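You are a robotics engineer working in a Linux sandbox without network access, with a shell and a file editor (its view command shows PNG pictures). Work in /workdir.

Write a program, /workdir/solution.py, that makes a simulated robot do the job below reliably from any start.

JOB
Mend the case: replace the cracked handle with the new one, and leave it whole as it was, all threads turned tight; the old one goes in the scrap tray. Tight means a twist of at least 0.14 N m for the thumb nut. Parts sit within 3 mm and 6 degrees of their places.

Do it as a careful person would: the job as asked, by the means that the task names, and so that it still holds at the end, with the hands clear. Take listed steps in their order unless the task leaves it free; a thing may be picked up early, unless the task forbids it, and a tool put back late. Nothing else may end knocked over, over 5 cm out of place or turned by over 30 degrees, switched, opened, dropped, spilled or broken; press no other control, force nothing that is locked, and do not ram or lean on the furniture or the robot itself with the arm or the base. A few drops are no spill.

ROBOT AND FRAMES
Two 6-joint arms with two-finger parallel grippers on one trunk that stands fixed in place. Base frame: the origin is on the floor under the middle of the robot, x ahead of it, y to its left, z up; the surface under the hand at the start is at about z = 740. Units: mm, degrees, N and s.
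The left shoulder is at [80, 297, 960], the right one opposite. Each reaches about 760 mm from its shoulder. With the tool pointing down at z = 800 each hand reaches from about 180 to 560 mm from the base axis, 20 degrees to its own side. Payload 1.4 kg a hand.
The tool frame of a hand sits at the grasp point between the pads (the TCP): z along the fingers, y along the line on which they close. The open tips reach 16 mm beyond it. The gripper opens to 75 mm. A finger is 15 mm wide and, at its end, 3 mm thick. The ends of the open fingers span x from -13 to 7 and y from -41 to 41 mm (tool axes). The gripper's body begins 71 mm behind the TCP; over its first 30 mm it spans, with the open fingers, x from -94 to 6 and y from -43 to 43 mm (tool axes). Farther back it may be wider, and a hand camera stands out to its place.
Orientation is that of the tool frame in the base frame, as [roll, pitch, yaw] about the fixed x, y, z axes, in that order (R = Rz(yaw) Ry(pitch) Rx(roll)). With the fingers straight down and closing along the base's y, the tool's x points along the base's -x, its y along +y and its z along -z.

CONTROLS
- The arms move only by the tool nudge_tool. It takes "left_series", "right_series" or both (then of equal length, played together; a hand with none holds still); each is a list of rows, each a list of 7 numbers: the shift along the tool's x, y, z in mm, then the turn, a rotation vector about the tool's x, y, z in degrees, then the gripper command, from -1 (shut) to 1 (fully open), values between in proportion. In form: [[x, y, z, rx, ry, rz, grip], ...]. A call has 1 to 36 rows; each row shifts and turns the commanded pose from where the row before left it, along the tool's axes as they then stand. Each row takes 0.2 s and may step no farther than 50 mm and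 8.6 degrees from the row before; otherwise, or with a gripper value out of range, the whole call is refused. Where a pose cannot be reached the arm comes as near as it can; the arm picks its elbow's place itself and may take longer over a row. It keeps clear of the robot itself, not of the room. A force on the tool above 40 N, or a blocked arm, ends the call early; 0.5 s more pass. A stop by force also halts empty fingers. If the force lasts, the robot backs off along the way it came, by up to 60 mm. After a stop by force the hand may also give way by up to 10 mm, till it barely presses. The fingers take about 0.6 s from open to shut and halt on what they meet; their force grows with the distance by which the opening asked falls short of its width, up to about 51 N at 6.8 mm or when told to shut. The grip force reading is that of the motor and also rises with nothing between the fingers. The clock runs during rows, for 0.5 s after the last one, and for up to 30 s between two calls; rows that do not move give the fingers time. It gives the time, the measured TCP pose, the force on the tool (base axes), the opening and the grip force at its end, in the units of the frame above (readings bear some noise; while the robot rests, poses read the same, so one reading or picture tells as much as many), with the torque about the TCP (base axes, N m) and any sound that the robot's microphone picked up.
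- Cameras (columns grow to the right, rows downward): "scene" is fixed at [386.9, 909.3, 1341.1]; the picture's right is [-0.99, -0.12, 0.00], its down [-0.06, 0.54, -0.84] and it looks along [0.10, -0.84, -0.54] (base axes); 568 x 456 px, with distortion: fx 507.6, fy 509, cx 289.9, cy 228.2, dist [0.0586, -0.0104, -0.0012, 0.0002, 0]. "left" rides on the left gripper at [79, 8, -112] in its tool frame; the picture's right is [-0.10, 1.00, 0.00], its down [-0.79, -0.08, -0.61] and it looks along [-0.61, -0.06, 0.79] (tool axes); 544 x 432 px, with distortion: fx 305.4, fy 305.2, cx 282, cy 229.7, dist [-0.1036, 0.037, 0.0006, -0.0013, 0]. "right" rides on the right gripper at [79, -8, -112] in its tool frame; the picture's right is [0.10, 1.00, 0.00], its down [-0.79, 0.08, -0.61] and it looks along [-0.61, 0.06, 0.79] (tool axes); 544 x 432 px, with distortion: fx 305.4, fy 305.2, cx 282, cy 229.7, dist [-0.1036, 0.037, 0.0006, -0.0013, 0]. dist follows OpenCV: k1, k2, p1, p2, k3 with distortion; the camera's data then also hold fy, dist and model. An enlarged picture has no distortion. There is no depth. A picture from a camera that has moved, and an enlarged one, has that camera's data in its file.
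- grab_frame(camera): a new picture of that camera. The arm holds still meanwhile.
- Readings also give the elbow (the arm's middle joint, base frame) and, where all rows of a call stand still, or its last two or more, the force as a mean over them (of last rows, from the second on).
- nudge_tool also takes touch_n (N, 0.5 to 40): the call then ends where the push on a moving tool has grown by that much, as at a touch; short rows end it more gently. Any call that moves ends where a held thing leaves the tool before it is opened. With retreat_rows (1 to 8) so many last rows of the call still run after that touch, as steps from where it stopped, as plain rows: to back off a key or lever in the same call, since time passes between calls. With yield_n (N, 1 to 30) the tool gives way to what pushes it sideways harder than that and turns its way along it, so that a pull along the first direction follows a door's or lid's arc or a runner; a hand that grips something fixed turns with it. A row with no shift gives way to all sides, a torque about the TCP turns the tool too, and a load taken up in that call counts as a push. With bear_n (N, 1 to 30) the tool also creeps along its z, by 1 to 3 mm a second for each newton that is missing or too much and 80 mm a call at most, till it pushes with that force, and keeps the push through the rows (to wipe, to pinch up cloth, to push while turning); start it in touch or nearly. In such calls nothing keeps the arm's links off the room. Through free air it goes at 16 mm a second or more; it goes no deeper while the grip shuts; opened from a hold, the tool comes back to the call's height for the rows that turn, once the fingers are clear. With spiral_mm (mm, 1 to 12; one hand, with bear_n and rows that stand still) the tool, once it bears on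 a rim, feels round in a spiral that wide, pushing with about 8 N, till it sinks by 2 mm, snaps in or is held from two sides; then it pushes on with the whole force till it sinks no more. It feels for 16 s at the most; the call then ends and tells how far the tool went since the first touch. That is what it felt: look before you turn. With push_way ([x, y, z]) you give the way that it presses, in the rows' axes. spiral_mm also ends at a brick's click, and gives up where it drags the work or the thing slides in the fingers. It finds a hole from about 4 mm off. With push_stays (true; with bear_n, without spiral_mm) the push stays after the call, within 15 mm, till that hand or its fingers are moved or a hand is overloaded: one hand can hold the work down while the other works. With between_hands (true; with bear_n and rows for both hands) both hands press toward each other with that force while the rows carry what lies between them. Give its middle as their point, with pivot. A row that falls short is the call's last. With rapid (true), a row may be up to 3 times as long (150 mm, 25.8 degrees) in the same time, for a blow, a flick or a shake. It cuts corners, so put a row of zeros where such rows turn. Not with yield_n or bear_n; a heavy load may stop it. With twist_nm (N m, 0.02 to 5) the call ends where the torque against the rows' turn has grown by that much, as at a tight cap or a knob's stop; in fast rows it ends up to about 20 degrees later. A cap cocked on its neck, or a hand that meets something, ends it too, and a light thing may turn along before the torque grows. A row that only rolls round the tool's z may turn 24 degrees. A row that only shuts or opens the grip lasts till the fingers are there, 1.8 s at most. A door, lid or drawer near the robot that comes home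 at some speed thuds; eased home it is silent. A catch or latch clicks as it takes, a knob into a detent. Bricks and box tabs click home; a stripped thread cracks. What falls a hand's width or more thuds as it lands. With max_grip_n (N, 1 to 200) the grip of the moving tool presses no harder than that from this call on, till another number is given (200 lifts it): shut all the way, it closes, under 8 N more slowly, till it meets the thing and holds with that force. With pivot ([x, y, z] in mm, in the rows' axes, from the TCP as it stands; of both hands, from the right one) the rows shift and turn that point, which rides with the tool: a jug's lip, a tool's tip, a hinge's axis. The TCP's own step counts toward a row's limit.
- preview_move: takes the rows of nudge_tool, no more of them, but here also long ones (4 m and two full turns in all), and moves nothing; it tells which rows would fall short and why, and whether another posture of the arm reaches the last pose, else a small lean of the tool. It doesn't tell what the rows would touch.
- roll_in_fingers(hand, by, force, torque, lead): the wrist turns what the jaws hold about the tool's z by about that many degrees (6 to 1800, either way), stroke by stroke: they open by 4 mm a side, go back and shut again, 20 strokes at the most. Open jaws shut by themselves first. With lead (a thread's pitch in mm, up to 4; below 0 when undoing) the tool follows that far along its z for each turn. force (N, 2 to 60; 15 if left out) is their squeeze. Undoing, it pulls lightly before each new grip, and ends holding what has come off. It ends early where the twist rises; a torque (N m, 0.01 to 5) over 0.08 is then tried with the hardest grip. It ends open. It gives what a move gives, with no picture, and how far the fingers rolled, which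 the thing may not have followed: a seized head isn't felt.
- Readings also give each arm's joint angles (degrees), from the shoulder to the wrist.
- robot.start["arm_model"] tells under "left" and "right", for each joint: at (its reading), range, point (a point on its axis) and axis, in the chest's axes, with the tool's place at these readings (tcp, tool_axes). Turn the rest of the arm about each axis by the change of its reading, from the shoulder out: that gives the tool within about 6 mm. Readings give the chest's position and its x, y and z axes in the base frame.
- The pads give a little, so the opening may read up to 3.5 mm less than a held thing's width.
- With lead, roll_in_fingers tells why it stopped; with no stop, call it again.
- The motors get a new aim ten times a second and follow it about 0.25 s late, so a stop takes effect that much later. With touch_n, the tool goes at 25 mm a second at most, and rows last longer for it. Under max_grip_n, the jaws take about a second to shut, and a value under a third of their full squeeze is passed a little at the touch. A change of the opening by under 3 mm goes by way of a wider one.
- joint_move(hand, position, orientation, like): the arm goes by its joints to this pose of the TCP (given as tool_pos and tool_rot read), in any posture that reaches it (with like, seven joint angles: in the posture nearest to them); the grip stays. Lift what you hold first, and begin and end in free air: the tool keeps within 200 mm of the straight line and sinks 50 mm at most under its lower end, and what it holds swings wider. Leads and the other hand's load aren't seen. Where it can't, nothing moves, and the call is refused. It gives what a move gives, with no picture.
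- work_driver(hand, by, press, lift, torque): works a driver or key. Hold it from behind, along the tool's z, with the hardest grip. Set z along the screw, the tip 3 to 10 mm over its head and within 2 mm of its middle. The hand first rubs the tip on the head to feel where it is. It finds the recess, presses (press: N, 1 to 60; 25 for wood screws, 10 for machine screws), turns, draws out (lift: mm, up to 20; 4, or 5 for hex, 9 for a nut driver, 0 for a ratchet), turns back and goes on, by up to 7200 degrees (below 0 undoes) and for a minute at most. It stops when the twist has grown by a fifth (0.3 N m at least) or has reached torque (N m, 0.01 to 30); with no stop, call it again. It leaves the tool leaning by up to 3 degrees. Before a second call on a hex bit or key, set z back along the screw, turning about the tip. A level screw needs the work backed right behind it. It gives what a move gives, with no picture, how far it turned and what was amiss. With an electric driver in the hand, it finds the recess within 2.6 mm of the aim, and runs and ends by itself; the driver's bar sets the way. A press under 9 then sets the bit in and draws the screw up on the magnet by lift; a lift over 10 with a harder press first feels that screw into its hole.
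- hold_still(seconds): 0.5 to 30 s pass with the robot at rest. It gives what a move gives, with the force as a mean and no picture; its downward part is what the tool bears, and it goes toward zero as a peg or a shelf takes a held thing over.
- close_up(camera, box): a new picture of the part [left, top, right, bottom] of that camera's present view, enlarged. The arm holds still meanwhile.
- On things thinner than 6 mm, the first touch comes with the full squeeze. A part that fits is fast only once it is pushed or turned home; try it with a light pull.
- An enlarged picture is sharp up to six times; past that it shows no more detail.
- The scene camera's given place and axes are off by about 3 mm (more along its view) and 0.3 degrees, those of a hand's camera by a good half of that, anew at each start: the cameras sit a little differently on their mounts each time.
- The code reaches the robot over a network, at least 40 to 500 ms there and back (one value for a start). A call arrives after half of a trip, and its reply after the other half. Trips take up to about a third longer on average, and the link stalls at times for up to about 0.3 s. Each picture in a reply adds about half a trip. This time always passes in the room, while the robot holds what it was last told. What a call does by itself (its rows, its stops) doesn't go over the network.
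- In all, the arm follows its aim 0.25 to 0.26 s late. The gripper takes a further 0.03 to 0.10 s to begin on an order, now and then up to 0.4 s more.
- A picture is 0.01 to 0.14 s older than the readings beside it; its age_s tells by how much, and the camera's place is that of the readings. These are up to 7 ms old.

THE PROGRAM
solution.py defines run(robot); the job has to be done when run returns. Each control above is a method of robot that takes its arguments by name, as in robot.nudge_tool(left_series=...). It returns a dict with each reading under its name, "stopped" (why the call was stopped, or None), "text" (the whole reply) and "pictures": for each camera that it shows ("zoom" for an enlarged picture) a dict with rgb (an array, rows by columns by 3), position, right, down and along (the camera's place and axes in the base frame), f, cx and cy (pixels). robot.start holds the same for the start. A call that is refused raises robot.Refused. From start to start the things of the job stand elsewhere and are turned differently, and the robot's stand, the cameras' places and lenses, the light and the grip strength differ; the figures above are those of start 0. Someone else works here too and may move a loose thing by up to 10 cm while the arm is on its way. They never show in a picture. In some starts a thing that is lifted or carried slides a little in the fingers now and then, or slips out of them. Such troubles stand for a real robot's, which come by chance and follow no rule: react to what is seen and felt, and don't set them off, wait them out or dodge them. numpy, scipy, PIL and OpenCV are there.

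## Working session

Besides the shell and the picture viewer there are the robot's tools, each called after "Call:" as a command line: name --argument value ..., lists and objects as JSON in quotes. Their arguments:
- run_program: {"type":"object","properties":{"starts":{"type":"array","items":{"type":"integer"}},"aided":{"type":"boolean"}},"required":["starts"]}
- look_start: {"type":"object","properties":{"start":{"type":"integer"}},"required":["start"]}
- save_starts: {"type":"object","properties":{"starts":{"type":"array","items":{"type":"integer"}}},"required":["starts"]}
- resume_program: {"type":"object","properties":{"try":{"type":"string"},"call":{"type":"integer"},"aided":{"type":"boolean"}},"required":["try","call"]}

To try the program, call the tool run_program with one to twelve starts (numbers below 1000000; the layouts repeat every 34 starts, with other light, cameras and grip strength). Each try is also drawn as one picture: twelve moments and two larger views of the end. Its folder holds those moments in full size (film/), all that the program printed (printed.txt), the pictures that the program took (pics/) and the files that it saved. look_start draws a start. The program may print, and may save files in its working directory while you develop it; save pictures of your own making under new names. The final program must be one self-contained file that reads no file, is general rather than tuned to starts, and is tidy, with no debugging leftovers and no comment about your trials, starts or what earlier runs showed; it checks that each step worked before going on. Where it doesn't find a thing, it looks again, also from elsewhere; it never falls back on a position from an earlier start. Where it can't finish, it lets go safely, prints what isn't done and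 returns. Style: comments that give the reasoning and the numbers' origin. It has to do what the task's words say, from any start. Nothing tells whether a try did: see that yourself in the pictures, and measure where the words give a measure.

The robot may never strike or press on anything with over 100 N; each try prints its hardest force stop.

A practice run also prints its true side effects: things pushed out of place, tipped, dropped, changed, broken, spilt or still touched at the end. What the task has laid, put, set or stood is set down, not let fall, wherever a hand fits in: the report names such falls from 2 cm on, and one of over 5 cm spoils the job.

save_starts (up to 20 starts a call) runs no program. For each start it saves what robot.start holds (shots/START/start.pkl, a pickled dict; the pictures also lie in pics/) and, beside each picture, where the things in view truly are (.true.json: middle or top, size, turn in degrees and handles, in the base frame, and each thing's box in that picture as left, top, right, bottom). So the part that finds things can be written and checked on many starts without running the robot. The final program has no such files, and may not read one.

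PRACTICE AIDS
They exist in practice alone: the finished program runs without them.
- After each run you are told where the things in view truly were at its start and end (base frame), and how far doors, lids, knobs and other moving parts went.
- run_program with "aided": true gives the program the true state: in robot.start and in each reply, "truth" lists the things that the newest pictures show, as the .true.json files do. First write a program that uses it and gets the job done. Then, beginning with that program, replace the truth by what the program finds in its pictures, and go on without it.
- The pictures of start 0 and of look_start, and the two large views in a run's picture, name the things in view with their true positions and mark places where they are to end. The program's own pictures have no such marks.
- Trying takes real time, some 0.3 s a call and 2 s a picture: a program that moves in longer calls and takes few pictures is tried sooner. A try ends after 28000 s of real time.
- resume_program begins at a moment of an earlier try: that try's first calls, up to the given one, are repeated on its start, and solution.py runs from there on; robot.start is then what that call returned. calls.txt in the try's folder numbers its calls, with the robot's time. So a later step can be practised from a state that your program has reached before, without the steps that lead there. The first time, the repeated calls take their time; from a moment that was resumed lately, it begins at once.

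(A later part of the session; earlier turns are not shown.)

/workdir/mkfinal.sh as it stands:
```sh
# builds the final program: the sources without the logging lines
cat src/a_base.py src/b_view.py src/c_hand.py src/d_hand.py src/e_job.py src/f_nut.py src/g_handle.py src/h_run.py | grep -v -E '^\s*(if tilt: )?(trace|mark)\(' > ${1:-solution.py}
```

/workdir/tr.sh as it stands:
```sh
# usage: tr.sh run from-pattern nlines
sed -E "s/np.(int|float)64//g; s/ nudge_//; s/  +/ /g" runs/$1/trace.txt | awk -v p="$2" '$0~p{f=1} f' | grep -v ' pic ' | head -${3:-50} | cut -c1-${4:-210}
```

Call:
run_program --starts '[2001,2006,2011,2016,2021,2026,2031,2036,2041,2046,2051,2056]'

```text
start 2001: the program ran to its end; ended at 721 s after 455 calls; force stops 0; side effects: none; picture: runs/023_start2001/film.png
truly, at the start (base frame, mm): handle middle [461.0, 211.0, 765.0], turned 15.0 degrees; thumb nut middle [465.0, 50.0, 853.0], turned -90.0 degrees; thumb nut middle [465.0, -150.0, 853.0], turned -90.0 degrees; cracked handle middle [465.0, -50.0, 865.0], turned -90.0 degrees; scrap tray top [415.0, -295.0, 744.0], turned -90.0 degrees; scrap tray middle [415.0, -295.0, 755.0], turned -90.0 degrees; case middle [463.0, -50.0, 796.0], turned -90.0 degrees; leather ring middle [355.0, -490.0, 746.0], turned -90.0 degrees; leather ring middle [435.0, -490.0, 746.0], turned -90.0 degrees; steel washer middle [515.0, -482.0, 744.0], turned -90.0 degrees; plug stand middle [340.0, -575.0, 748.0], turned -90.0 degrees; leather ring middle [420.0, -565.0, 746.0], turned -90.0 degrees
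truly, at the end (base frame, mm): handle middle [464.0, -51.0, 865.0], turned -90.0 degrees; thumb nut middle [464.0, 50.0, 853.0], turned -75.0 degrees; thumb nut middle [464.0, -150.0, 853.0], turned -75.0 degrees; cracked handle middle [414.0, -296.0, 769.0], turned -179.0 degrees; scrap tray top [415.0, -295.0, 744.0], turned -90.0 degrees; scrap tray middle [415.0, -295.0, 755.0], turned -90.0 degrees; leather ring middle [355.0, -490.0, 746.0], turned -90.0 degrees; leather ring middle [435.0, -490.0, 746.0], turned -90.0 degrees; rubber end cap middle [340.0, -575.0, 759.0], turned -90.0 degrees; case middle [463.0, -50.0, 796.0], turned -90.0 degrees; plug stand middle [340.0, -575.0, 748.0], turned -90.0 degrees; leather ring middle [420.0, -565.0, 746.0], turned -90.0 degrees; steel washer middle [515.0, -482.0, 744.0], turned -90.0 degrees; maul head middle [510.0, -565.0, 770.0], turned -90.0 degrees
The case is mended.

start 2006: the program ran to its end; ended at 865 s after 459 calls; force stops 0; side effects: none; picture: runs/023_start2006/film.png
truly, at the start (base frame, mm): handle middle [548.0, 412.0, 765.0], turned 152.0 degrees; thumb nut middle [515.0, 250.0, 853.0], turned -90.0 degrees; thumb nut middle [515.0, 50.0, 853.0], turned -90.0 degrees; cracked handle middle [515.0, 150.0, 865.0], turned -90.0 degrees; scrap tray top [465.0, -95.0, 744.0], turned -90.0 degrees; scrap tray middle [465.0, -95.0, 755.0], turned -90.0 degrees; case middle [513.0, 150.0, 796.0], turned -90.0 degrees; leather ring middle [405.0, -290.0, 746.0], turned -90.0 degrees; leather ring middle [485.0, -290.0, 746.0], turned -90.0 degrees; rubber end cap middle [390.0, -375.0, 759.0], turned -90.0 degrees
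truly, at the end (base frame, mm): handle middle [513.0, 150.0, 865.0], turned 90.0 degrees; thumb nut middle [513.0, 251.0, 853.0], turned 70.0 degrees; thumb nut middle [514.0, 51.0, 853.0], turned -37.0 degrees; cracked handle middle [463.0, -98.0, 769.0], turned -1.0 degrees; rubber end cap middle [390.0, -375.0, 759.0], turned -90.0 degrees; leather ring middle [405.0, -290.0, 746.0], turned -90.0 degrees; plug stand middle [390.0, -375.0, 748.0], turned -90.0 degrees; leather ring middle [470.0, -365.0, 746.0], turned -90.0 degrees; leather ring middle [485.0, -290.0, 746.0], turned -90.0 degrees; case middle [512.0, 151.0, 796.0], turned -90.0 degrees; maul core middle [515.0, -510.0, 850.0], turned -90.0 degrees; maul head middle [560.0, -365.0, 770.0], turned -90.0 degrees; scrap tray middle [465.0, -95.0, 755.0], turned -90.0 degrees; steel washer middle [565.0, -282.0, 744.0], turned -90.0 degrees
The case is mended.

start 2011: the program ran to its end; ended at 734 s after 397 calls; force stops 0; side effects: none; picture: runs/023_start2011/film.png
truly, at the start (base frame, mm): handle middle [464.0, 292.0, 765.0], turned -149.0 degrees; thumb nut middle [415.0, 150.0, 853.0], turned -90.0 degrees; thumb nut middle [415.0, -50.0, 853.0], turned -90.0 degrees; cracked handle middle [415.0, 50.0, 865.0], turned -90.0 degrees; scrap tray top [365.0, -195.0, 744.0], turned -90.0 degrees; case middle [413.0, 50.0, 796.0], turned -90.0 degrees; scrap tray middle [365.0, -195.0, 755.0], turned -90.0 degrees; leather ring middle [305.0, -390.0, 746.0], turned -90.0 degrees; leather ring middle [385.0, -390.0, 746.0], turned -90.0 degrees; steel washer middle [465.0, -382.0, 744.0], turned -90.0 degrees
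truly, at the end (base frame, mm): handle middle [414.0, 51.0, 865.0], turned 90.0 degrees; thumb nut middle [414.0, 150.0, 853.0], turned -74.0 degrees; thumb nut middle [414.0, -50.0, 853.0], turned -76.0 degrees; cracked handle middle [364.0, -195.0, 769.0], turned -179.0 degrees; scrap tray top [365.0, -195.0, 744.0], turned -90.0 degrees; leather ring middle [305.0, -390.0, 746.0], turned -90.0 degrees; scrap tray middle [365.0, -195.0, 755.0], turned -90.0 degrees; leather ring middle [385.0, -390.0, 746.0], turned -90.0 degrees; rubber end cap middle [290.0, -475.0, 759.0], turned -90.0 degrees; plug stand middle [290.0, -475.0, 748.0], turned -90.0 degrees; leather ring middle [370.0, -465.0, 746.0], turned -90.0 degrees; steel washer middle [465.0, -382.0, 744.0], turned -90.0 degrees; maul head middle [460.0, -465.0, 770.0], turned -90.0 degrees; case middle [413.0, 50.0, 796.0], turned -90.0 degrees; maul core middle [415.0, -610.0, 850.0], turned -90.0 degrees
The case is mended.

start 2016: the program ran to its end; ended at 694 s after 405 calls; force stops 0; side effects: none; picture: runs/023_start2016/film.png
truly, at the start (base frame, mm): handle middle [501.0, 294.0, 765.0], turned -8.0 degrees; thumb nut middle [465.0, 200.0, 853.0], turned -90.0 degrees; thumb nut middle [465.0, 0.0, 853.0], turned -90.0 degrees; cracked handle middle [465.0, 100.0, 865.0], turned -90.0 degrees; scrap tray top [415.0, -145.0, 744.0], turned -90.0 degrees; scrap tray middle [415.0, -145.0, 755.0], turned -90.0 degrees; case middle [463.0, 100.0, 796.0], turned -90.0 degrees; leather ring middle [355.0, -340.0, 746.0], turned -90.0 degrees; leather ring middle [435.0, -340.0, 746.0], turned -90.0 degrees; rubber end cap middle [340.0, -425.0, 759.0], turned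 -90.0 degrees; steel washer middle [515.0, -332.0, 744.0], turned -90.0 degrees; plug stand middle [340.0, -425.0, 748.0], turned -90.0 degrees; leather ring middle [420.0, -415.0, 746.0], turned -90.0 degrees
truly, at the end (base frame, mm): handle middle [465.0, 101.0, 865.0], turned -91.0 degrees; thumb nut middle [465.0, 200.0, 853.0], turned -91.0 degrees; thumb nut middle [464.0, 0.0, 853.0], turned -20.0 degrees; cracked handle middle [415.0, -144.0, 769.0], turned -179.0 degrees; scrap tray top [415.0, -145.0, 744.0], turned -90.0 degrees; leather ring middle [355.0, -340.0, 746.0], turned -90.0 degrees; rubber end cap middle [340.0, -425.0, 759.0], turned -90.0 degrees; plug stand middle [340.0, -425.0, 748.0], turned -90.0 degrees; leather ring middle [435.0, -340.0, 746.0], turned -90.0 degrees; leather ring middle [420.0, -415.0, 746.0], turned -90.0 degrees; scrap tray middle [415.0, -145.0, 755.0], turned -90.0 degrees; case middle [463.0, 100.0, 796.0], turned -90.0 degrees; maul head middle [510.0, -415.0, 770.0], turned -90.0 degrees; steel washer middle [515.0, -332.0, 744.0], turned -90.0 degrees; maul core middle [465.0, -560.0, 850.0], turned -90.0 degrees
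The case is mended.

start 2021: the program ran to its end; ended at 706 s after 399 calls; force stops 0; side effects: none; picture: runs/023_start2021/film.png
truly, at the start (base frame, mm): handle middle [304.0, 194.0, 765.0], turned -11.0 degrees; thumb nut middle [415.0, 100.0, 853.0], turned -90.0 degrees; thumb nut middle [415.0, -100.0, 853.0], turned -90.0 degrees; cracked handle middle [415.0, 0.0, 865.0], turned -90.0 degrees; scrap tray top [365.0, -245.0, 744.0], turned -90.0 degrees; case middle [413.0, 0.0, 796.0], turned -90.0 degrees; scrap tray middle [365.0, -245.0, 755.0], turned -90.0 degrees; leather ring middle [305.0, -440.0, 746.0], turned -90.0 degrees; leather ring middle [385.0, -440.0, 746.0], turned -90.0 degrees; leaflet middle [673.0, 29.0, 873.0], turned -84.0 degrees; steel washer middle [465.0, -432.0, 744.0], turned -90.0 degrees
truly, at the end (base frame, mm): handle middle [414.0, 1.0, 865.0], turned -90.0 degrees; thumb nut middle [414.0, 101.0, 853.0], turned -72.0 degrees; thumb nut middle [414.0, -99.0, 853.0], turned -85.0 degrees; cracked handle middle [362.0, -245.0, 769.0], turned -179.0 degrees; scrap tray top [365.0, -245.0, 744.0], turned -90.0 degrees; scrap tray middle [365.0, -245.0, 755.0], turned -90.0 degrees; leather ring middle [305.0, -440.0, 746.0], turned -90.0 degrees; leather ring middle [385.0, -440.0, 746.0], turned -90.0 degrees; rubber end cap middle [290.0, -525.0, 759.0], turned -90.0 degrees; plug stand middle [290.0, -525.0, 748.0], turned -90.0 degrees; leather ring middle [370.0, -515.0, 746.0], turned -90.0 degrees; steel washer middle [465.0, -432.0, 744.0], turned -90.0 degrees; maul head middle [460.0, -515.0, 770.0], turned -90.0 degrees; case middle [412.0, 1.0, 796.0], turned -90.0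 degrees; maul core middle [415.0, -660.0, 850.0], turned -90.0 degrees
The case is mended.

start 2026: the program ran to its end; ended at 805 s after 383 calls; force stops 0; side effects: none; picture: runs/023_start2026/film.png
truly, at the start (base frame, mm): handle middle [439.0, 264.0, 765.0], turned -161.0 degrees; thumb nut middle [415.0, 150.0, 853.0], turned -90.0 degrees; thumb nut middle [415.0, -50.0, 853.0], turned -90.0 degrees; cracked handle middle [415.0, 50.0, 865.0], turned -90.0 degrees; scrap tray top [365.0, -195.0, 744.0], turned -90.0 degrees; case middle [413.0, 50.0, 796.0], turned -90.0 degrees; scrap tray middle [365.0, -195.0, 755.0], turned -90.0 degrees; leather ring middle [305.0, -390.0, 746.0], turned -90.0 degrees; leather ring middle [385.0, -390.0, 746.0], turned -90.0 degrees; leaflet middle [670.0, 99.0, 873.0], turned -90.0 degrees; steel washer middle [465.0, -382.0, 744.0], turned -90.0 degrees
truly, at the end (base frame, mm): handle middle [414.0, 51.0, 865.0], turned 90.0 degrees; thumb nut middle [414.0, 151.0, 853.0], turned -78.0 degrees; thumb nut middle [415.0, -49.0, 853.0], turned -74.0 degrees; cracked handle middle [357.0, -195.0, 769.0], turned -179.0 degrees; scrap tray top [365.0, -195.0, 744.0], turned -90.0 degrees; leather ring middle [305.0, -390.0, 746.0], turned -90.0 degrees; scrap tray middle [365.0, -195.0, 755.0], turned -90.0 degrees; leather ring middle [385.0, -390.0, 746.0], turned -90.0 degrees; rubber end cap middle [290.0, -475.0, 759.0], turned -90.0 degrees; plug stand middle [290.0, -475.0, 748.0], turned -90.0 degrees; leather ring middle [370.0, -465.0, 746.0], turned -90.0 degrees; steel washer middle [465.0, -382.0, 744.0], turned -90.0 degrees; maul head middle [460.0, -465.0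, 770.0], turned -90.0 degrees; case middle [413.0, 51.0, 796.0], turned -90.0 degrees; maul core middle [415.0, -610.0, 850.0], turned -90.0 degrees
The case is mended.

start 2031: the program ran to its end; ended at 740 s after 406 calls; force stops 0; side effects: none; picture: runs/023_start2031/film.png
truly, at the start (base frame, mm): handle middle [439.0, 380.0, 765.0], turned -168.0 degrees; thumb nut middle [415.0, 200.0, 853.0], turned -90.0 degrees; thumb nut middle [415.0, 0.0, 853.0], turned -90.0 degrees; cracked handle middle [415.0, 100.0, 865.0], turned -90.0 degrees; scrap tray top [365.0, -145.0, 744.0], turned -90.0 degrees; case middle [413.0, 100.0, 796.0], turned -90.0 degrees; scrap tray middle [365.0, -145.0, 755.0], turned -90.0 degrees; leather ring middle [305.0, -340.0, 746.0], turned -90.0 degrees; leather ring middle [385.0, -340.0, 746.0], turned -90.0 degrees; steel washer middle [465.0, -332.0, 744.0], turned -90.0 degrees; leaflet middle [724.0, 150.0, 873.0], turned -88.0 degrees; leather ring middle [370.0, -415.0, 746.0], turned -90.0 degrees
truly, at the end (base frame, mm): handle middle [414.0, 99.0, 865.0], turned 89.0 degrees; thumb nut middle [415.0, 199.0, 853.0], turned -72.0 degrees; thumb nut middle [413.0, -1.0, 853.0], turned -86.0 degrees; cracked handle middle [364.0, -143.0, 769.0], turned 180.0 degrees; scrap tray top [365.0, -145.0, 744.0], turned -90.0 degrees; leather ring middle [305.0, -340.0, 746.0], turned -90.0 degrees; rubber end cap middle [290.0, -425.0, 759.0], turned -90.0 degrees; leather ring middle [385.0, -340.0, 746.0], turned -90.0 degrees; plug stand middle [290.0, -425.0, 748.0], turned -90.0 degrees; leather ring middle [370.0, -415.0, 746.0], turned -90.0 degrees; scrap tray middle [365.0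, -145.0, 755.0], turned -90.0 degrees; maul head middle [460.0, -415.0, 770.0], turned -90.0 degrees; steel washer middle [465.0, -332.0, 744.0], turned -90.0 degrees; case middle [413.0, 100.0, 796.0], turned -91.0 degrees; maul core middle [415.0, -560.0, 850.0], turned -90.0 degrees
The case is mended.

start 2036: the program ran to its end; ended at 849 s after 380 calls; force stops 0; side effects: none; picture: runs/023_start2036/film.png
truly, at the start (base frame, mm): handle middle [348.0, 170.0, 765.0], turned 158.0 degrees; thumb nut middle [415.0, 50.0, 853.0], turned -90.0 degrees; thumb nut middle [415.0, -150.0, 853.0], turned -90.0 degrees; cracked handle middle [415.0, -50.0, 865.0], turned -90.0 degrees; scrap tray top [365.0, -295.0, 744.0], turned -90.0 degrees; case middle [414.0, -50.0, 796.0], turned -90.0 degrees; scrap tray middle [365.0, -295.0, 755.0], turned -90.0 degrees; leather ring middle [305.0, -490.0, 746.0], turned -90.0 degrees; leather ring middle [385.0, -490.0, 746.0], turned -90.0 degrees; steel washer middle [465.0, -482.0, 744.0], turned -90.0 degrees; leaflet middle [694.0, -71.0, 873.0], turned -97.0 degrees
truly, at the end (base frame, mm): handle middle [414.0, -49.0, 865.0], turned 90.0 degrees; thumb nut middle [413.0, 51.0, 853.0], turned -70.0 degrees; thumb nut middle [415.0, -149.0, 853.0], turned -76.0 degrees; cracked handle middle [364.0, -296.0, 769.0], turned -180.0 degrees; scrap tray top [365.0, -295.0, 744.0], turned -90.0 degrees; scrap tray middle [365.0, -295.0, 755.0], turned -90.0 degrees; leather ring middle [305.0, -490.0, 746.0], turned -90.0 degrees; leather ring middle [385.0, -490.0, 746.0], turned -90.0 degrees; case middle [412.0, -49.0, 796.0], turned -90.0 degrees; rubber end cap middle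 [290.0, -575.0, 759.0], turned -90.0 degrees; steel washer middle [465.0, -482.0, 744.0], turned -90.0 degrees; plug stand middle [290.0, -575.0, 748.0], turned -90.0 degrees; leather ring middle [370.0, -565.0, 746.0], turned -90.0 degrees; maul head middle [460.0, -565.0, 770.0], turned -90.0 degrees
The case is mended.

start 2041: the program ran to its end; ended at 778 s after 386 calls; force stops 0; side effects: none; picture: runs/023_start2041/film.png
truly, at the start (base frame, mm): handle middle [385.0, 408.0, 765.0], turned -11.0 degrees; thumb nut middle [415.0, 250.0, 853.0], turned -90.0 degrees; thumb nut middle [415.0, 50.0, 853.0], turned -90.0 degrees; cracked handle middle [415.0, 150.0, 865.0], turned -90.0 degrees; scrap tray top [365.0, -95.0, 744.0], turned -90.0 degrees; scrap tray middle [365.0, -95.0, 755.0], turned -90.0 degrees; case middle [413.0, 150.0, 796.0], turned -90.0 degrees; leather ring middle [305.0, -290.0, 746.0], turned -90.0 degrees; leather ring middle [385.0, -290.0, 746.0], turned -90.0 degrees; steel washer middle [465.0, -282.0, 744.0], turned -90.0 degrees; plug stand middle [290.0, -375.0, 748.0], turned -90.0 degrees; leather ring middle [370.0, -365.0, 746.0], turned -90.0 degrees
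truly, at the end (base frame, mm): handle middle [413.0, 150.0, 865.0], turned -90.0 degrees; thumb nut middle [413.0, 251.0, 853.0], turned -84.0 degrees; thumb nut middle [413.0, 51.0, 853.0], turned -76.0 degrees; cracked handle middle [363.0, -95.0, 769.0], turned -1.0 degrees; scrap tray top [365.0, -95.0, 744.0], turned -90.0 degrees; rubber end cap middle [290.0, -375.0, 759.0], turned -90.0 degrees; leather ring middle [305.0, -290.0, 746.0], turned -90.0 degrees; plug stand middle [290.0, -375.0, 748.0], turned -90.0 degrees; leather ring middle [385.0, -290.0, 746.0], turned -90.0 degrees; leather ring middle [370.0, -365.0, 746.0], turned -90.0 degrees; case middle [412.0, 151.0, 796.0], turned -90.0 degrees; maul head middle [460.0, -365.0, 770.0], turned -90.0 degrees; maul core middle [415.0, -510.0, 850.0], turned -90.0 degrees; steel washer middle [465.0, -282.0, 744.0], turned -90.0 degrees; scrap tray middle [365.0, -95.0, 755.0], turned -90.0 degrees
The case is mended.

start 2046: the program ran to its end; ended at 886 s after 574 calls; force stops 0; side effects: none; picture: runs/023_start2046/film.png
truly, at the start (base frame, mm): handle middle [470.0, 377.0, 765.0], turned 16.0 degrees; thumb nut middle [515.0, 250.0, 853.0], turned -90.0 degrees; thumb nut middle [515.0, 50.0, 853.0], turned -90.0 degrees; cracked handle middle [515.0, 150.0, 865.0], turned -90.0 degrees; scrap tray top [465.0, -95.0, 744.0], turned -90.0 degrees; case middle [513.0, 150.0, 796.0], turned -90.0 degrees; scrap tray middle [465.0, -95.0, 755.0], turned -90.0 degrees; leather ring middle [405.0, -290.0, 746.0], turned -90.0 degrees; leather ring middle [485.0, -290.0, 746.0], turned -90.0 degrees; rubber end cap middle [390.0, -375.0, 759.0], turned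 -90.0 degrees; plug stand middle [390.0, -375.0, 748.0], turned -90.0 degrees; leather ring middle [470.0, -365.0, 746.0], turned -90.0 degrees
truly, at the end (base frame, mm): handle middle [508.0, 148.0, 865.0], turned -91.0 degrees; thumb nut middle [511.0, 249.0, 853.0], turned -34.0 degrees; thumb nut middle [506.0, 49.0, 853.0], turned -73.0 degrees; cracked handle middle [464.0, -97.0, 769.0], turned -1.0 degrees; scrap tray top [465.0, -95.0, 744.0], turned -90.0 degrees; rubber end cap middle [390.0, -375.0, 759.0], turned -90.0 degrees; leather ring middle [405.0, -290.0, 746.0], turned -90.0 degrees; plug stand middle [390.0, -375.0, 748.0], turned -90.0 degrees; leather ring middle [470.0, -365.0, 746.0], turned -90.0 degrees; leather ring middle [485.0, -290.0, 746.0], turned -90.0 degrees; case middle [507.0, 149.0, 796.0], turned -91.0 degrees; maul core middle [515.0, -510.0, 850.0], turned -90.0 degrees; maul head middle [560.0, -365.0, 770.0], turned -90.0 degrees; scrap tray middle [465.0, -95.0, 755.0], turned -90.0 degrees; steel washer middle [565.0, -282.0, 744.0], turned -90.0 degrees
The case is mended.

start 2051: the program ran to its end; ended at 698 s after 394 calls; force stops 0; side effects: none; picture: runs/023_start2051/film.png
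truly, at the start (base frame, mm): handle middle [435.0, 172.0, 765.0], turned -3.0 degrees; thumb nut middle [415.0, 50.0, 853.0], turned -90.0 degrees; thumb nut middle [415.0, -150.0, 853.0], turned -90.0 degrees; cracked handle middle [415.0, -50.0, 865.0], turned -90.0 degrees; scrap tray top [365.0, -295.0, 744.0], turned -90.0 degrees; case middle [414.0, -50.0, 796.0], turned -90.0 degrees; scrap tray middle [365.0, -295.0, 755.0], turned -90.0 degrees; leather ring middle [305.0, -490.0, 746.0], turned -90.0 degrees; leather ring middle [385.0, -490.0, 746.0], turned -90.0 degrees; steel washer middle [465.0, -482.0, 744.0], turned -90.0 degrees
truly, at the end (base frame, mm): handle middle [415.0, -51.0, 865.0], turned -90.0 degrees; thumb nut middle [415.0, 50.0, 853.0], turned -81.0 degrees; thumb nut middle [414.0, -150.0, 853.0], turned -83.0 degrees; cracked handle middle [365.0, -296.0, 769.0], turned -179.0 degrees; scrap tray top [365.0, -295.0, 744.0], turned -90.0 degrees; scrap tray middle [365.0, -295.0, 755.0], turned -90.0 degrees; leather ring middle [305.0, -490.0, 746.0], turned -90.0 degrees; leather ring middle [385.0, -490.0, 746.0], turned -90.0 degrees; case middle [413.0, -50.0, 796.0], turned -90.0 degrees; rubber end cap middle [290.0, -575.0, 759.0], turned -90.0 degrees; steel washer middle [465.0, -482.0, 744.0], turned -90.0 degrees; plug stand middle [290.0, -575.0, 748.0], turned -90.0 degrees; leather ring middle [370.0, -565.0, 746.0], turned -90.0 degrees; maul head middle [460.0, -565.0, 770.0], turned -90.0 degrees
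The case is mended.

start 2056: the program ran to its end; ended at 789 s after 443 calls; force stops 0; side effects: none; picture: runs/023_start2056/film.png
truly, at the start (base frame, mm): handle middle [456.0, 365.0, 765.0], turned 169.0 degrees; thumb nut middle [465.0, 200.0, 853.0], turned -90.0 degrees; thumb nut middle [465.0, 0.0, 853.0], turned -90.0 degrees; cracked handle middle [465.0, 100.0, 865.0], turned -90.0 degrees; scrap tray top [415.0, -145.0, 744.0], turned -90.0 degrees; case middle [463.0, 100.0, 796.0], turned -90.0 degrees; scrap tray middle [415.0, -145.0, 755.0], turned -90.0 degrees; leather ring middle [355.0, -340.0, 746.0], turned -90.0 degrees; leather ring middle [435.0, -340.0, 746.0], turned -90.0 degrees
truly, at the end (base frame, mm): handle middle [464.0, 101.0, 865.0], turned 90.0 degrees; thumb nut middle [464.0, 200.0, 853.0], turned -82.0 degrees; thumb nut middle [465.0, 0.0, 853.0], turned -38.0 degrees; cracked handle middle [415.0, -143.0, 769.0], turned -179.0 degrees; scrap tray top [415.0, -145.0, 744.0], turned -90.0 degrees; leather ring middle [355.0, -340.0, 746.0], turned -90.0 degrees; rubber end cap middle [340.0, -425.0, 759.0], turned -90.0 degrees; plug stand middle [340.0, -425.0, 748.0], turned -90.0 degrees; leather ring middle [435.0, -340.0, 746.0], turned -90.0 degrees; leather ring middle [420.0, -415.0, 746.0], turned -90.0 degrees; scrap tray middle [415.0, -145.0, 755.0], turned -90.0 degrees; case middle [463.0, 100.0, 796.0], turned -90.0 degrees; maul head middle [510.0, -415.0, 770.0], turned -90.0 degrees; steel washer middle [515.0, -332.0, 744.0], turned -90.0 degrees; maul core middle [465.0, -560.0, 850.0], turned -90.0 degrees
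The case is mended.
```

```bash
cd /workdir; c(){ sed -E "s/np.(int|float)64//g; s/ nudge_//; s/  +/ /g" runs/$1/trace.txt; }; c 023_start2006 | grep -E '>> (plan left|undo|pull|screw|tighten|over)|== ' | awk '{printf "%s | ", substr($0,1,46)} /mark/{print ""}' | grep -E 'mark (7|3|1) ' ; echo; c 023_start2046 | grep -E '>> plan|== mark|seams' | awk '/seams [0-9]/{split($0,a,"]"); n++; if(n%6==0) printf "%s] ", a[2]; next} /NONE/{printf "NONE "; next} {print; }' | cut -c1-900; for r in runs/023_*; do echo $r $(grep -E '>> tray again|>> in tray' $r/trace.txt | sed -E 's/.*\] ([0-9.]{3,4})[0-9]*( [0-9.]{3,4})?.*/\1\2/') seeks $(grep -c '>> seek' $r/trace.txt); done
```

```text
>> plan left thumb nut left (10, (-94.68249421 | >> undo 7.2 True 18.7 [] | >> undo 7.7 True 18.5 [] | >> undo 8.2 True 18.8 [] | >> undo 8.7 True 18.8 [] | >> undo 9.2 True 18.9 [] | >> undo 9.7 True 18.7 [] | >> undo 10.2 True 18.8 [] | >> undo 10.7 True 19.0 [] | >> undo 11.2 True 18.8 [] | >> undo 11.7 True 18.9 [] | >> undo 12.2 True 19.2 [] | >> pull 14 0.02633541392724581 19.2 | >> undo 12.7 True 19.0 [] | >> pull 14 0.017627148822004557 19.0 | >> undo 13.0 True 18.8 [] | >> pull 14 7.064327664844612 18.8 | == mark 7 call 82 | 
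>> plan left thumb nut left (10, (-106.4791920 | >> over [ 0.8 99.92 18.13] [] | >> pull 14 0.0996111435590663 19.0 | >> screw 12.444444444444445 True 0.00140684697 | >> screw 11.889670470540326 True 0.00253180655 | >> screw 11.33552147418035 True 0.001325372156 | >> screw 10.780702236489443 True 0.00262180965 | >> screw 10.226603241853772 True 0.00275322256 | >> screw 9.672577254391738 True 0.001742210159 | >> screw 9.117989593369009 True 0.002058434709 | >> screw 8.56357761265189 True 0.0025415740379 | >> screw 8.00943404267296 True 0.0014498753987 | >> screw 7.454683973450044 False 0.08554705152 | >> tighten True 6.166898551249278 0.0019532324 | == mark 3 call 326 | 
>> plan left thumb nut left (10, (-106.2667220 | >> tighten True 0.3558595863399683 0.318752662 | == mark 1 call 457 | 

== mark 8 call 5
>> plan left thumb nut left (15, (-75.65256074904003), 140)
 [516.91 149.33 -0.86]  [516.81 149.45 -0.73]  [516.42 149.49 -0.6 ]  [516.27 149.23 -0.59] == mark 7 call 96
>> plan right thumb nut left (30, (-78.17357778359326), 100)
 [514.84 149.32 -0.56]  [515.34 149.07 -0.35]  [515.64 148.9 -0.36]  [515.65 148.71 -0.41]  [515.48 148.53 -0.49]  [515.3 148.31 -0.59]  [514.64 148.32 -0.82] == mark 6 call 263
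 [513.31 147.56 -1.29] >> plan cracked handle left 180 40 0
 [512.34 145.7 -1.29] NONE NONE == mark 5 call 304
>> plan new handle left 0 15 10
>> plan new handle left 0 15 10
NONE NONE  [511.22 148.15 -1.29] == mark 4 call 335
>> plan left thumb nut left (20, (-75.23524636844304), 140)
 [511.24 148.52 -1.28]  [511.73 148.97 -1.33]  [511.73 149.13 -1.24]  [511.48 148.99 -1.19] == mark 3 call 434
>> plan right thumb nut left (30, (-78.05195732239423), 110)
 [510.9 148.06 -1.22]  [510.89 147.61 -1.24]  [510.53 147.04 -1.55]  [510.38 146.41 -1.77]  [510.3 146.23 -1.87] == mark 2 call 557
>> plan left thumb nut left (20, (-74.8456543621038), 140)
 [509.32 147.75 -1.72] == mark 1 call 572
runs/023_start2001 0.53 0.30 0.55 0.48 seeks 2
runs/023_start2006 0.42 0.34 0.41 0.40 seeks 2
runs/023_start2011 0.54 0.35 0.59 0.5 seeks 2
runs/023_start2016 0.5 0.35 0.41 0.54 seeks 2
runs/023_start2021 0.52 0.35 0.54 0.46 seeks 3
runs/023_start2026 0.54 0.38 0.61 0.51 seeks 2
runs/023_start2031 0.55 0.33 0.52 0.51 seeks 2
runs/023_start2036 0.52 0.36 0.63 0.46 seeks 2
runs/023_start2041 0.52 0.39 0.54 0.54 seeks 2
runs/023_start2046 0.11 0.53 0.47 0.58 seeks 3
runs/023_start2051 0.52 0.36 0.66 0.48 seeks 2
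runs/023_start2056 0.46 0.35 0.43 0.48 seeks 2
```

```bash
cd /workdir && sh mkfinal.sh && python lint.py solution.py && sed -n 505,640p solution.py
```

```text
unused local outline reach
unused local outline eye
unused local outline reach
undefined set()
long []
    return find_handle(view, HANDLE, (r > 1.35 * g) & (g > 1.2 * b), around)


def find_old_handle(view, around):
    r, g, b = np.moveaxis(cv2.GaussianBlur(view.rgb, (0, 0), 1.2), -1, 0)
    grain = darkness(view.rgb) - cv2.GaussianBlur(darkness(view.rgb), (0, 0), 1.5)
    mottled = cv2.GaussianBlur(grain ** 2, (0, 0), 2) > 0.06 ** 2      # unlike the fingers, which have its hue
    drab = (r > 0.96 * g) & (r < 1.35 * g) & (g > 1.07 * b) & (g < 1.45 * b) & (g < 170)
    return find_handle(view, CRACKED_HANDLE, drab & mottled, around)


def brass_spots(view, around):
    """Places on the level of `around` where a nut may stand, the likeliest first."""
    brass = (brassiness(view.rgb) > 0.5) & (brownness(view.rgb) < 0.45)
    image = cv2.GaussianBlur(brass.astype(np.float32), (0, 0), 2)
    # Brass is wanted on the nut's cap, and none in a ring round it.
    points, weights = np.vstack([ring(6, 12, 8), ring(20, 7, 16)]), np.r_[np.full(8, 2.0), np.full(16, -1.0)]
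    return search(view, image, points, weights, around, 140, [0], 4)


# ---------------------------------------------------------------- where the hands are

class Tracker:
    """Kalman filter for the case's place (x, y, yaw) and both arms' error parameters.

    The arms' readings are off by millimetres and degrees, but every picture of the
    case's seams tells where the camera truly is.  All that follows is relative to the
    case, so an error common to the case and both arms does no harm.
    """
    PLAY_SD = np.r_[0.7, 0.7, 0.7, 0.25, 0.25, 0.25]     # the joints' slack, which the error model leaves over
    # From mild to bold: mm that the case has slid, times the usual play, and pixels to look across.
    ASSUMPTIONS = ((0, 1, (8, 4, 2)), (0, 1, (20, 8, 4, 2)), (2, 3, (20, 8, 4, 2)), (5, 11, (45, 30, 15, 8, 4, 2)))
    SEAMS = Seams()

    def __init__(self, start):
        self.arms = {hand: Arm(start, hand) for hand in HANDS}
        n = len(Arm.ERROR_SD)
        self.part = {"left": slice(3, 3 + n), "right": slice(3 + n, 3 + 2 * n)}
        self.x = np.r_[450.0, 50, 0, np.zeros(2 * n)]     # the search for the case begins straight ahead
        self.P = block_diag(np.zeros((3, 3)), *(self.arms[hand].error_covariance() for hand in HANDS))
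        self.play = {hand: np.zeros(6) for hand in HANDS}     # as each hand's last picture showed it
        self.found = False                    # has the case been seen?

    def case(self, x=None):
        x = self.x if x is None else x
        return frame([x[0], x[1], LID_Z], yawed(x[2]))

    def loosen(self, mm, degrees):
        """Allow for the case having moved by about so much."""
        self.P[:3, :3] += np.diag([mm ** 2, mm ** 2, degrees ** 2])

    def tool(self, hand, read, q):
        """Where a hand's tool truly is at these readings."""
        return displaced(self.arms[hand].true_pose(read, q, self.x[self.part[hand]]), self.play[hand])

    def expect(self, hand, play):
        """The camera's expected pose in the case's frame, its Jacobian and its covariance."""
        read, q, part = hand.read, hand.q, self.part[hand.name]

        def camera(x, offset):
            return inv(self.case(x)) @ displaced(hand.arm.true_pose(read, q, x[part]), offset) @ hand.mount

        still, steps = np.zeros(6), 0.01 * np.eye(len(self.x))
        prior, J = camera(self.x, still), np.zeros((6, len(self.x)))
        for i in np.r_[0:3, part]:
            J[:, i] = difference(camera(self.x + steps[i], still), prior) / 0.01
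        G = np.stack([difference(camera(self.x, 0.01 * step), prior) / 0.01 for step in np.eye(6)], 1)
        return prior, J, J @ self.P @ J.T + G * (play * self.PLAY_SD) ** 2 @ G.T

    def measure(self, hand, view, slack, play, reaches, place=None):
        """What a picture would teach if the case had been shifted by about `slack` mm
        and the arm had `play` times its usual play.

        The fit starts from the expected place of the case or from the one given.  The
        result counts the pieces of seam found (0 for an unsound fit) and holds the new state.
        """
        x, P = self.x, self.P
        self.x, self.P = x.copy(), P.copy()
        self.loosen(slack, slack / 4)
        if slack > 20:                        # the case's old place tells next to nothing
            self.x[:3] = *place[:2, 3], rotvec(place[:3, :3])[2]
        prior, J, S = self.expect(hand, play)
        start = None if place is None else difference(inv(place) @ view.pose, prior)
        d, after, found = fit([view], self.SEAMS, lambda d: [displaced(prior, d)], S, reaches, start)
        gain = self.P @ J.T @ np.linalg.inv(S)
        state = self.x + gain @ d, self.P - gain @ (S - after) @ gain.T
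        self.x, self.P = x, P
        camera, lid = displaced(prior, d), found[found[:, 2] == 0]
        # Handle and fingers hide some of the seams, but bare leather in their place is a wrong fit.
        bare = self.SEAMS.bare(view, camera)
        sound = len(lid) >= (8 if place is None else 20) and len(found) >= 5 * bare
        sound &= d @ np.linalg.solve(S, d) < 40           # chi-square of six: far beyond chance
        # One seam can confirm an old place; a new one takes seams that run both ways.
        long_ones = (np.abs(lid[:, 0]) == STITCH_X).sum()
        both_ways = min(long_ones, len(lid) - long_ones) >= 3
        sound &= both_ways or (slack == 0 and place is None)
        count = len(found) - 2 * bare if sound else 0
        return SimpleNamespace(count=count, both_ways=both_ways, camera=camera, state=state)

    def update(self, hand, view, touching, searching):
        """Learn from a picture, by the mildest assumption that fits; how many ways the seams seen ran."""
        # An arm that pushes or pulls bends unread, and so does one whose elbow is nearly straight.
        play, fits = max(5 if touching else 1, (60 - hand.q[2]) / 5), []
        if hand.ready:
            fits = [self.measure(hand, view, slack, max(play, least), reaches)
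                    for slack, least, reaches in self.ASSUMPTIONS]
        # Where less than 40 % of the seams in view are found, the case may have been moved.
        in_view = view.inside(view.project(apply(self.case(), self.SEAMS.lid))).sum()
        if not any(f.count > 0.4 * in_view and f.both_ways for f in fits) and (in_view >= 20 or searching):
            places = self.SEAMS.candidates(view, self.case(), 160)
            for slack in (0, 60) if self.found else (60,):
                anew = max((self.measure(hand, view, slack, play, (12, 6, 3, 2), place) for place in places),
                           key=lambda f: f.count)
                if anew.count >= 30:
                    fits.append(anew)
        # A bolder assumption has to explain a tenth more.
        best = fits and reduce(lambda a, b: b if b.count > 1.1 * a.count + 1 else a, fits)
        if not best or not best.count:
            return 0
        self.x, self.P = best.state
        view.pose = self.case() @ best.camera
        modelled = hand.arm.true_pose(hand.read, hand.q, self.x[self.part[hand.name]])
        self.play[hand.name] = difference(view.pose @ inv(hand.mount), modelled)
        self.found = True
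        return 1 + best.both_ways


class Trouble(Exception):
    """A step could not be done; the text says which."""


class Lost(Trouble):
    """A thing is not where it was expected, and has to be looked for."""


class Hand:
```

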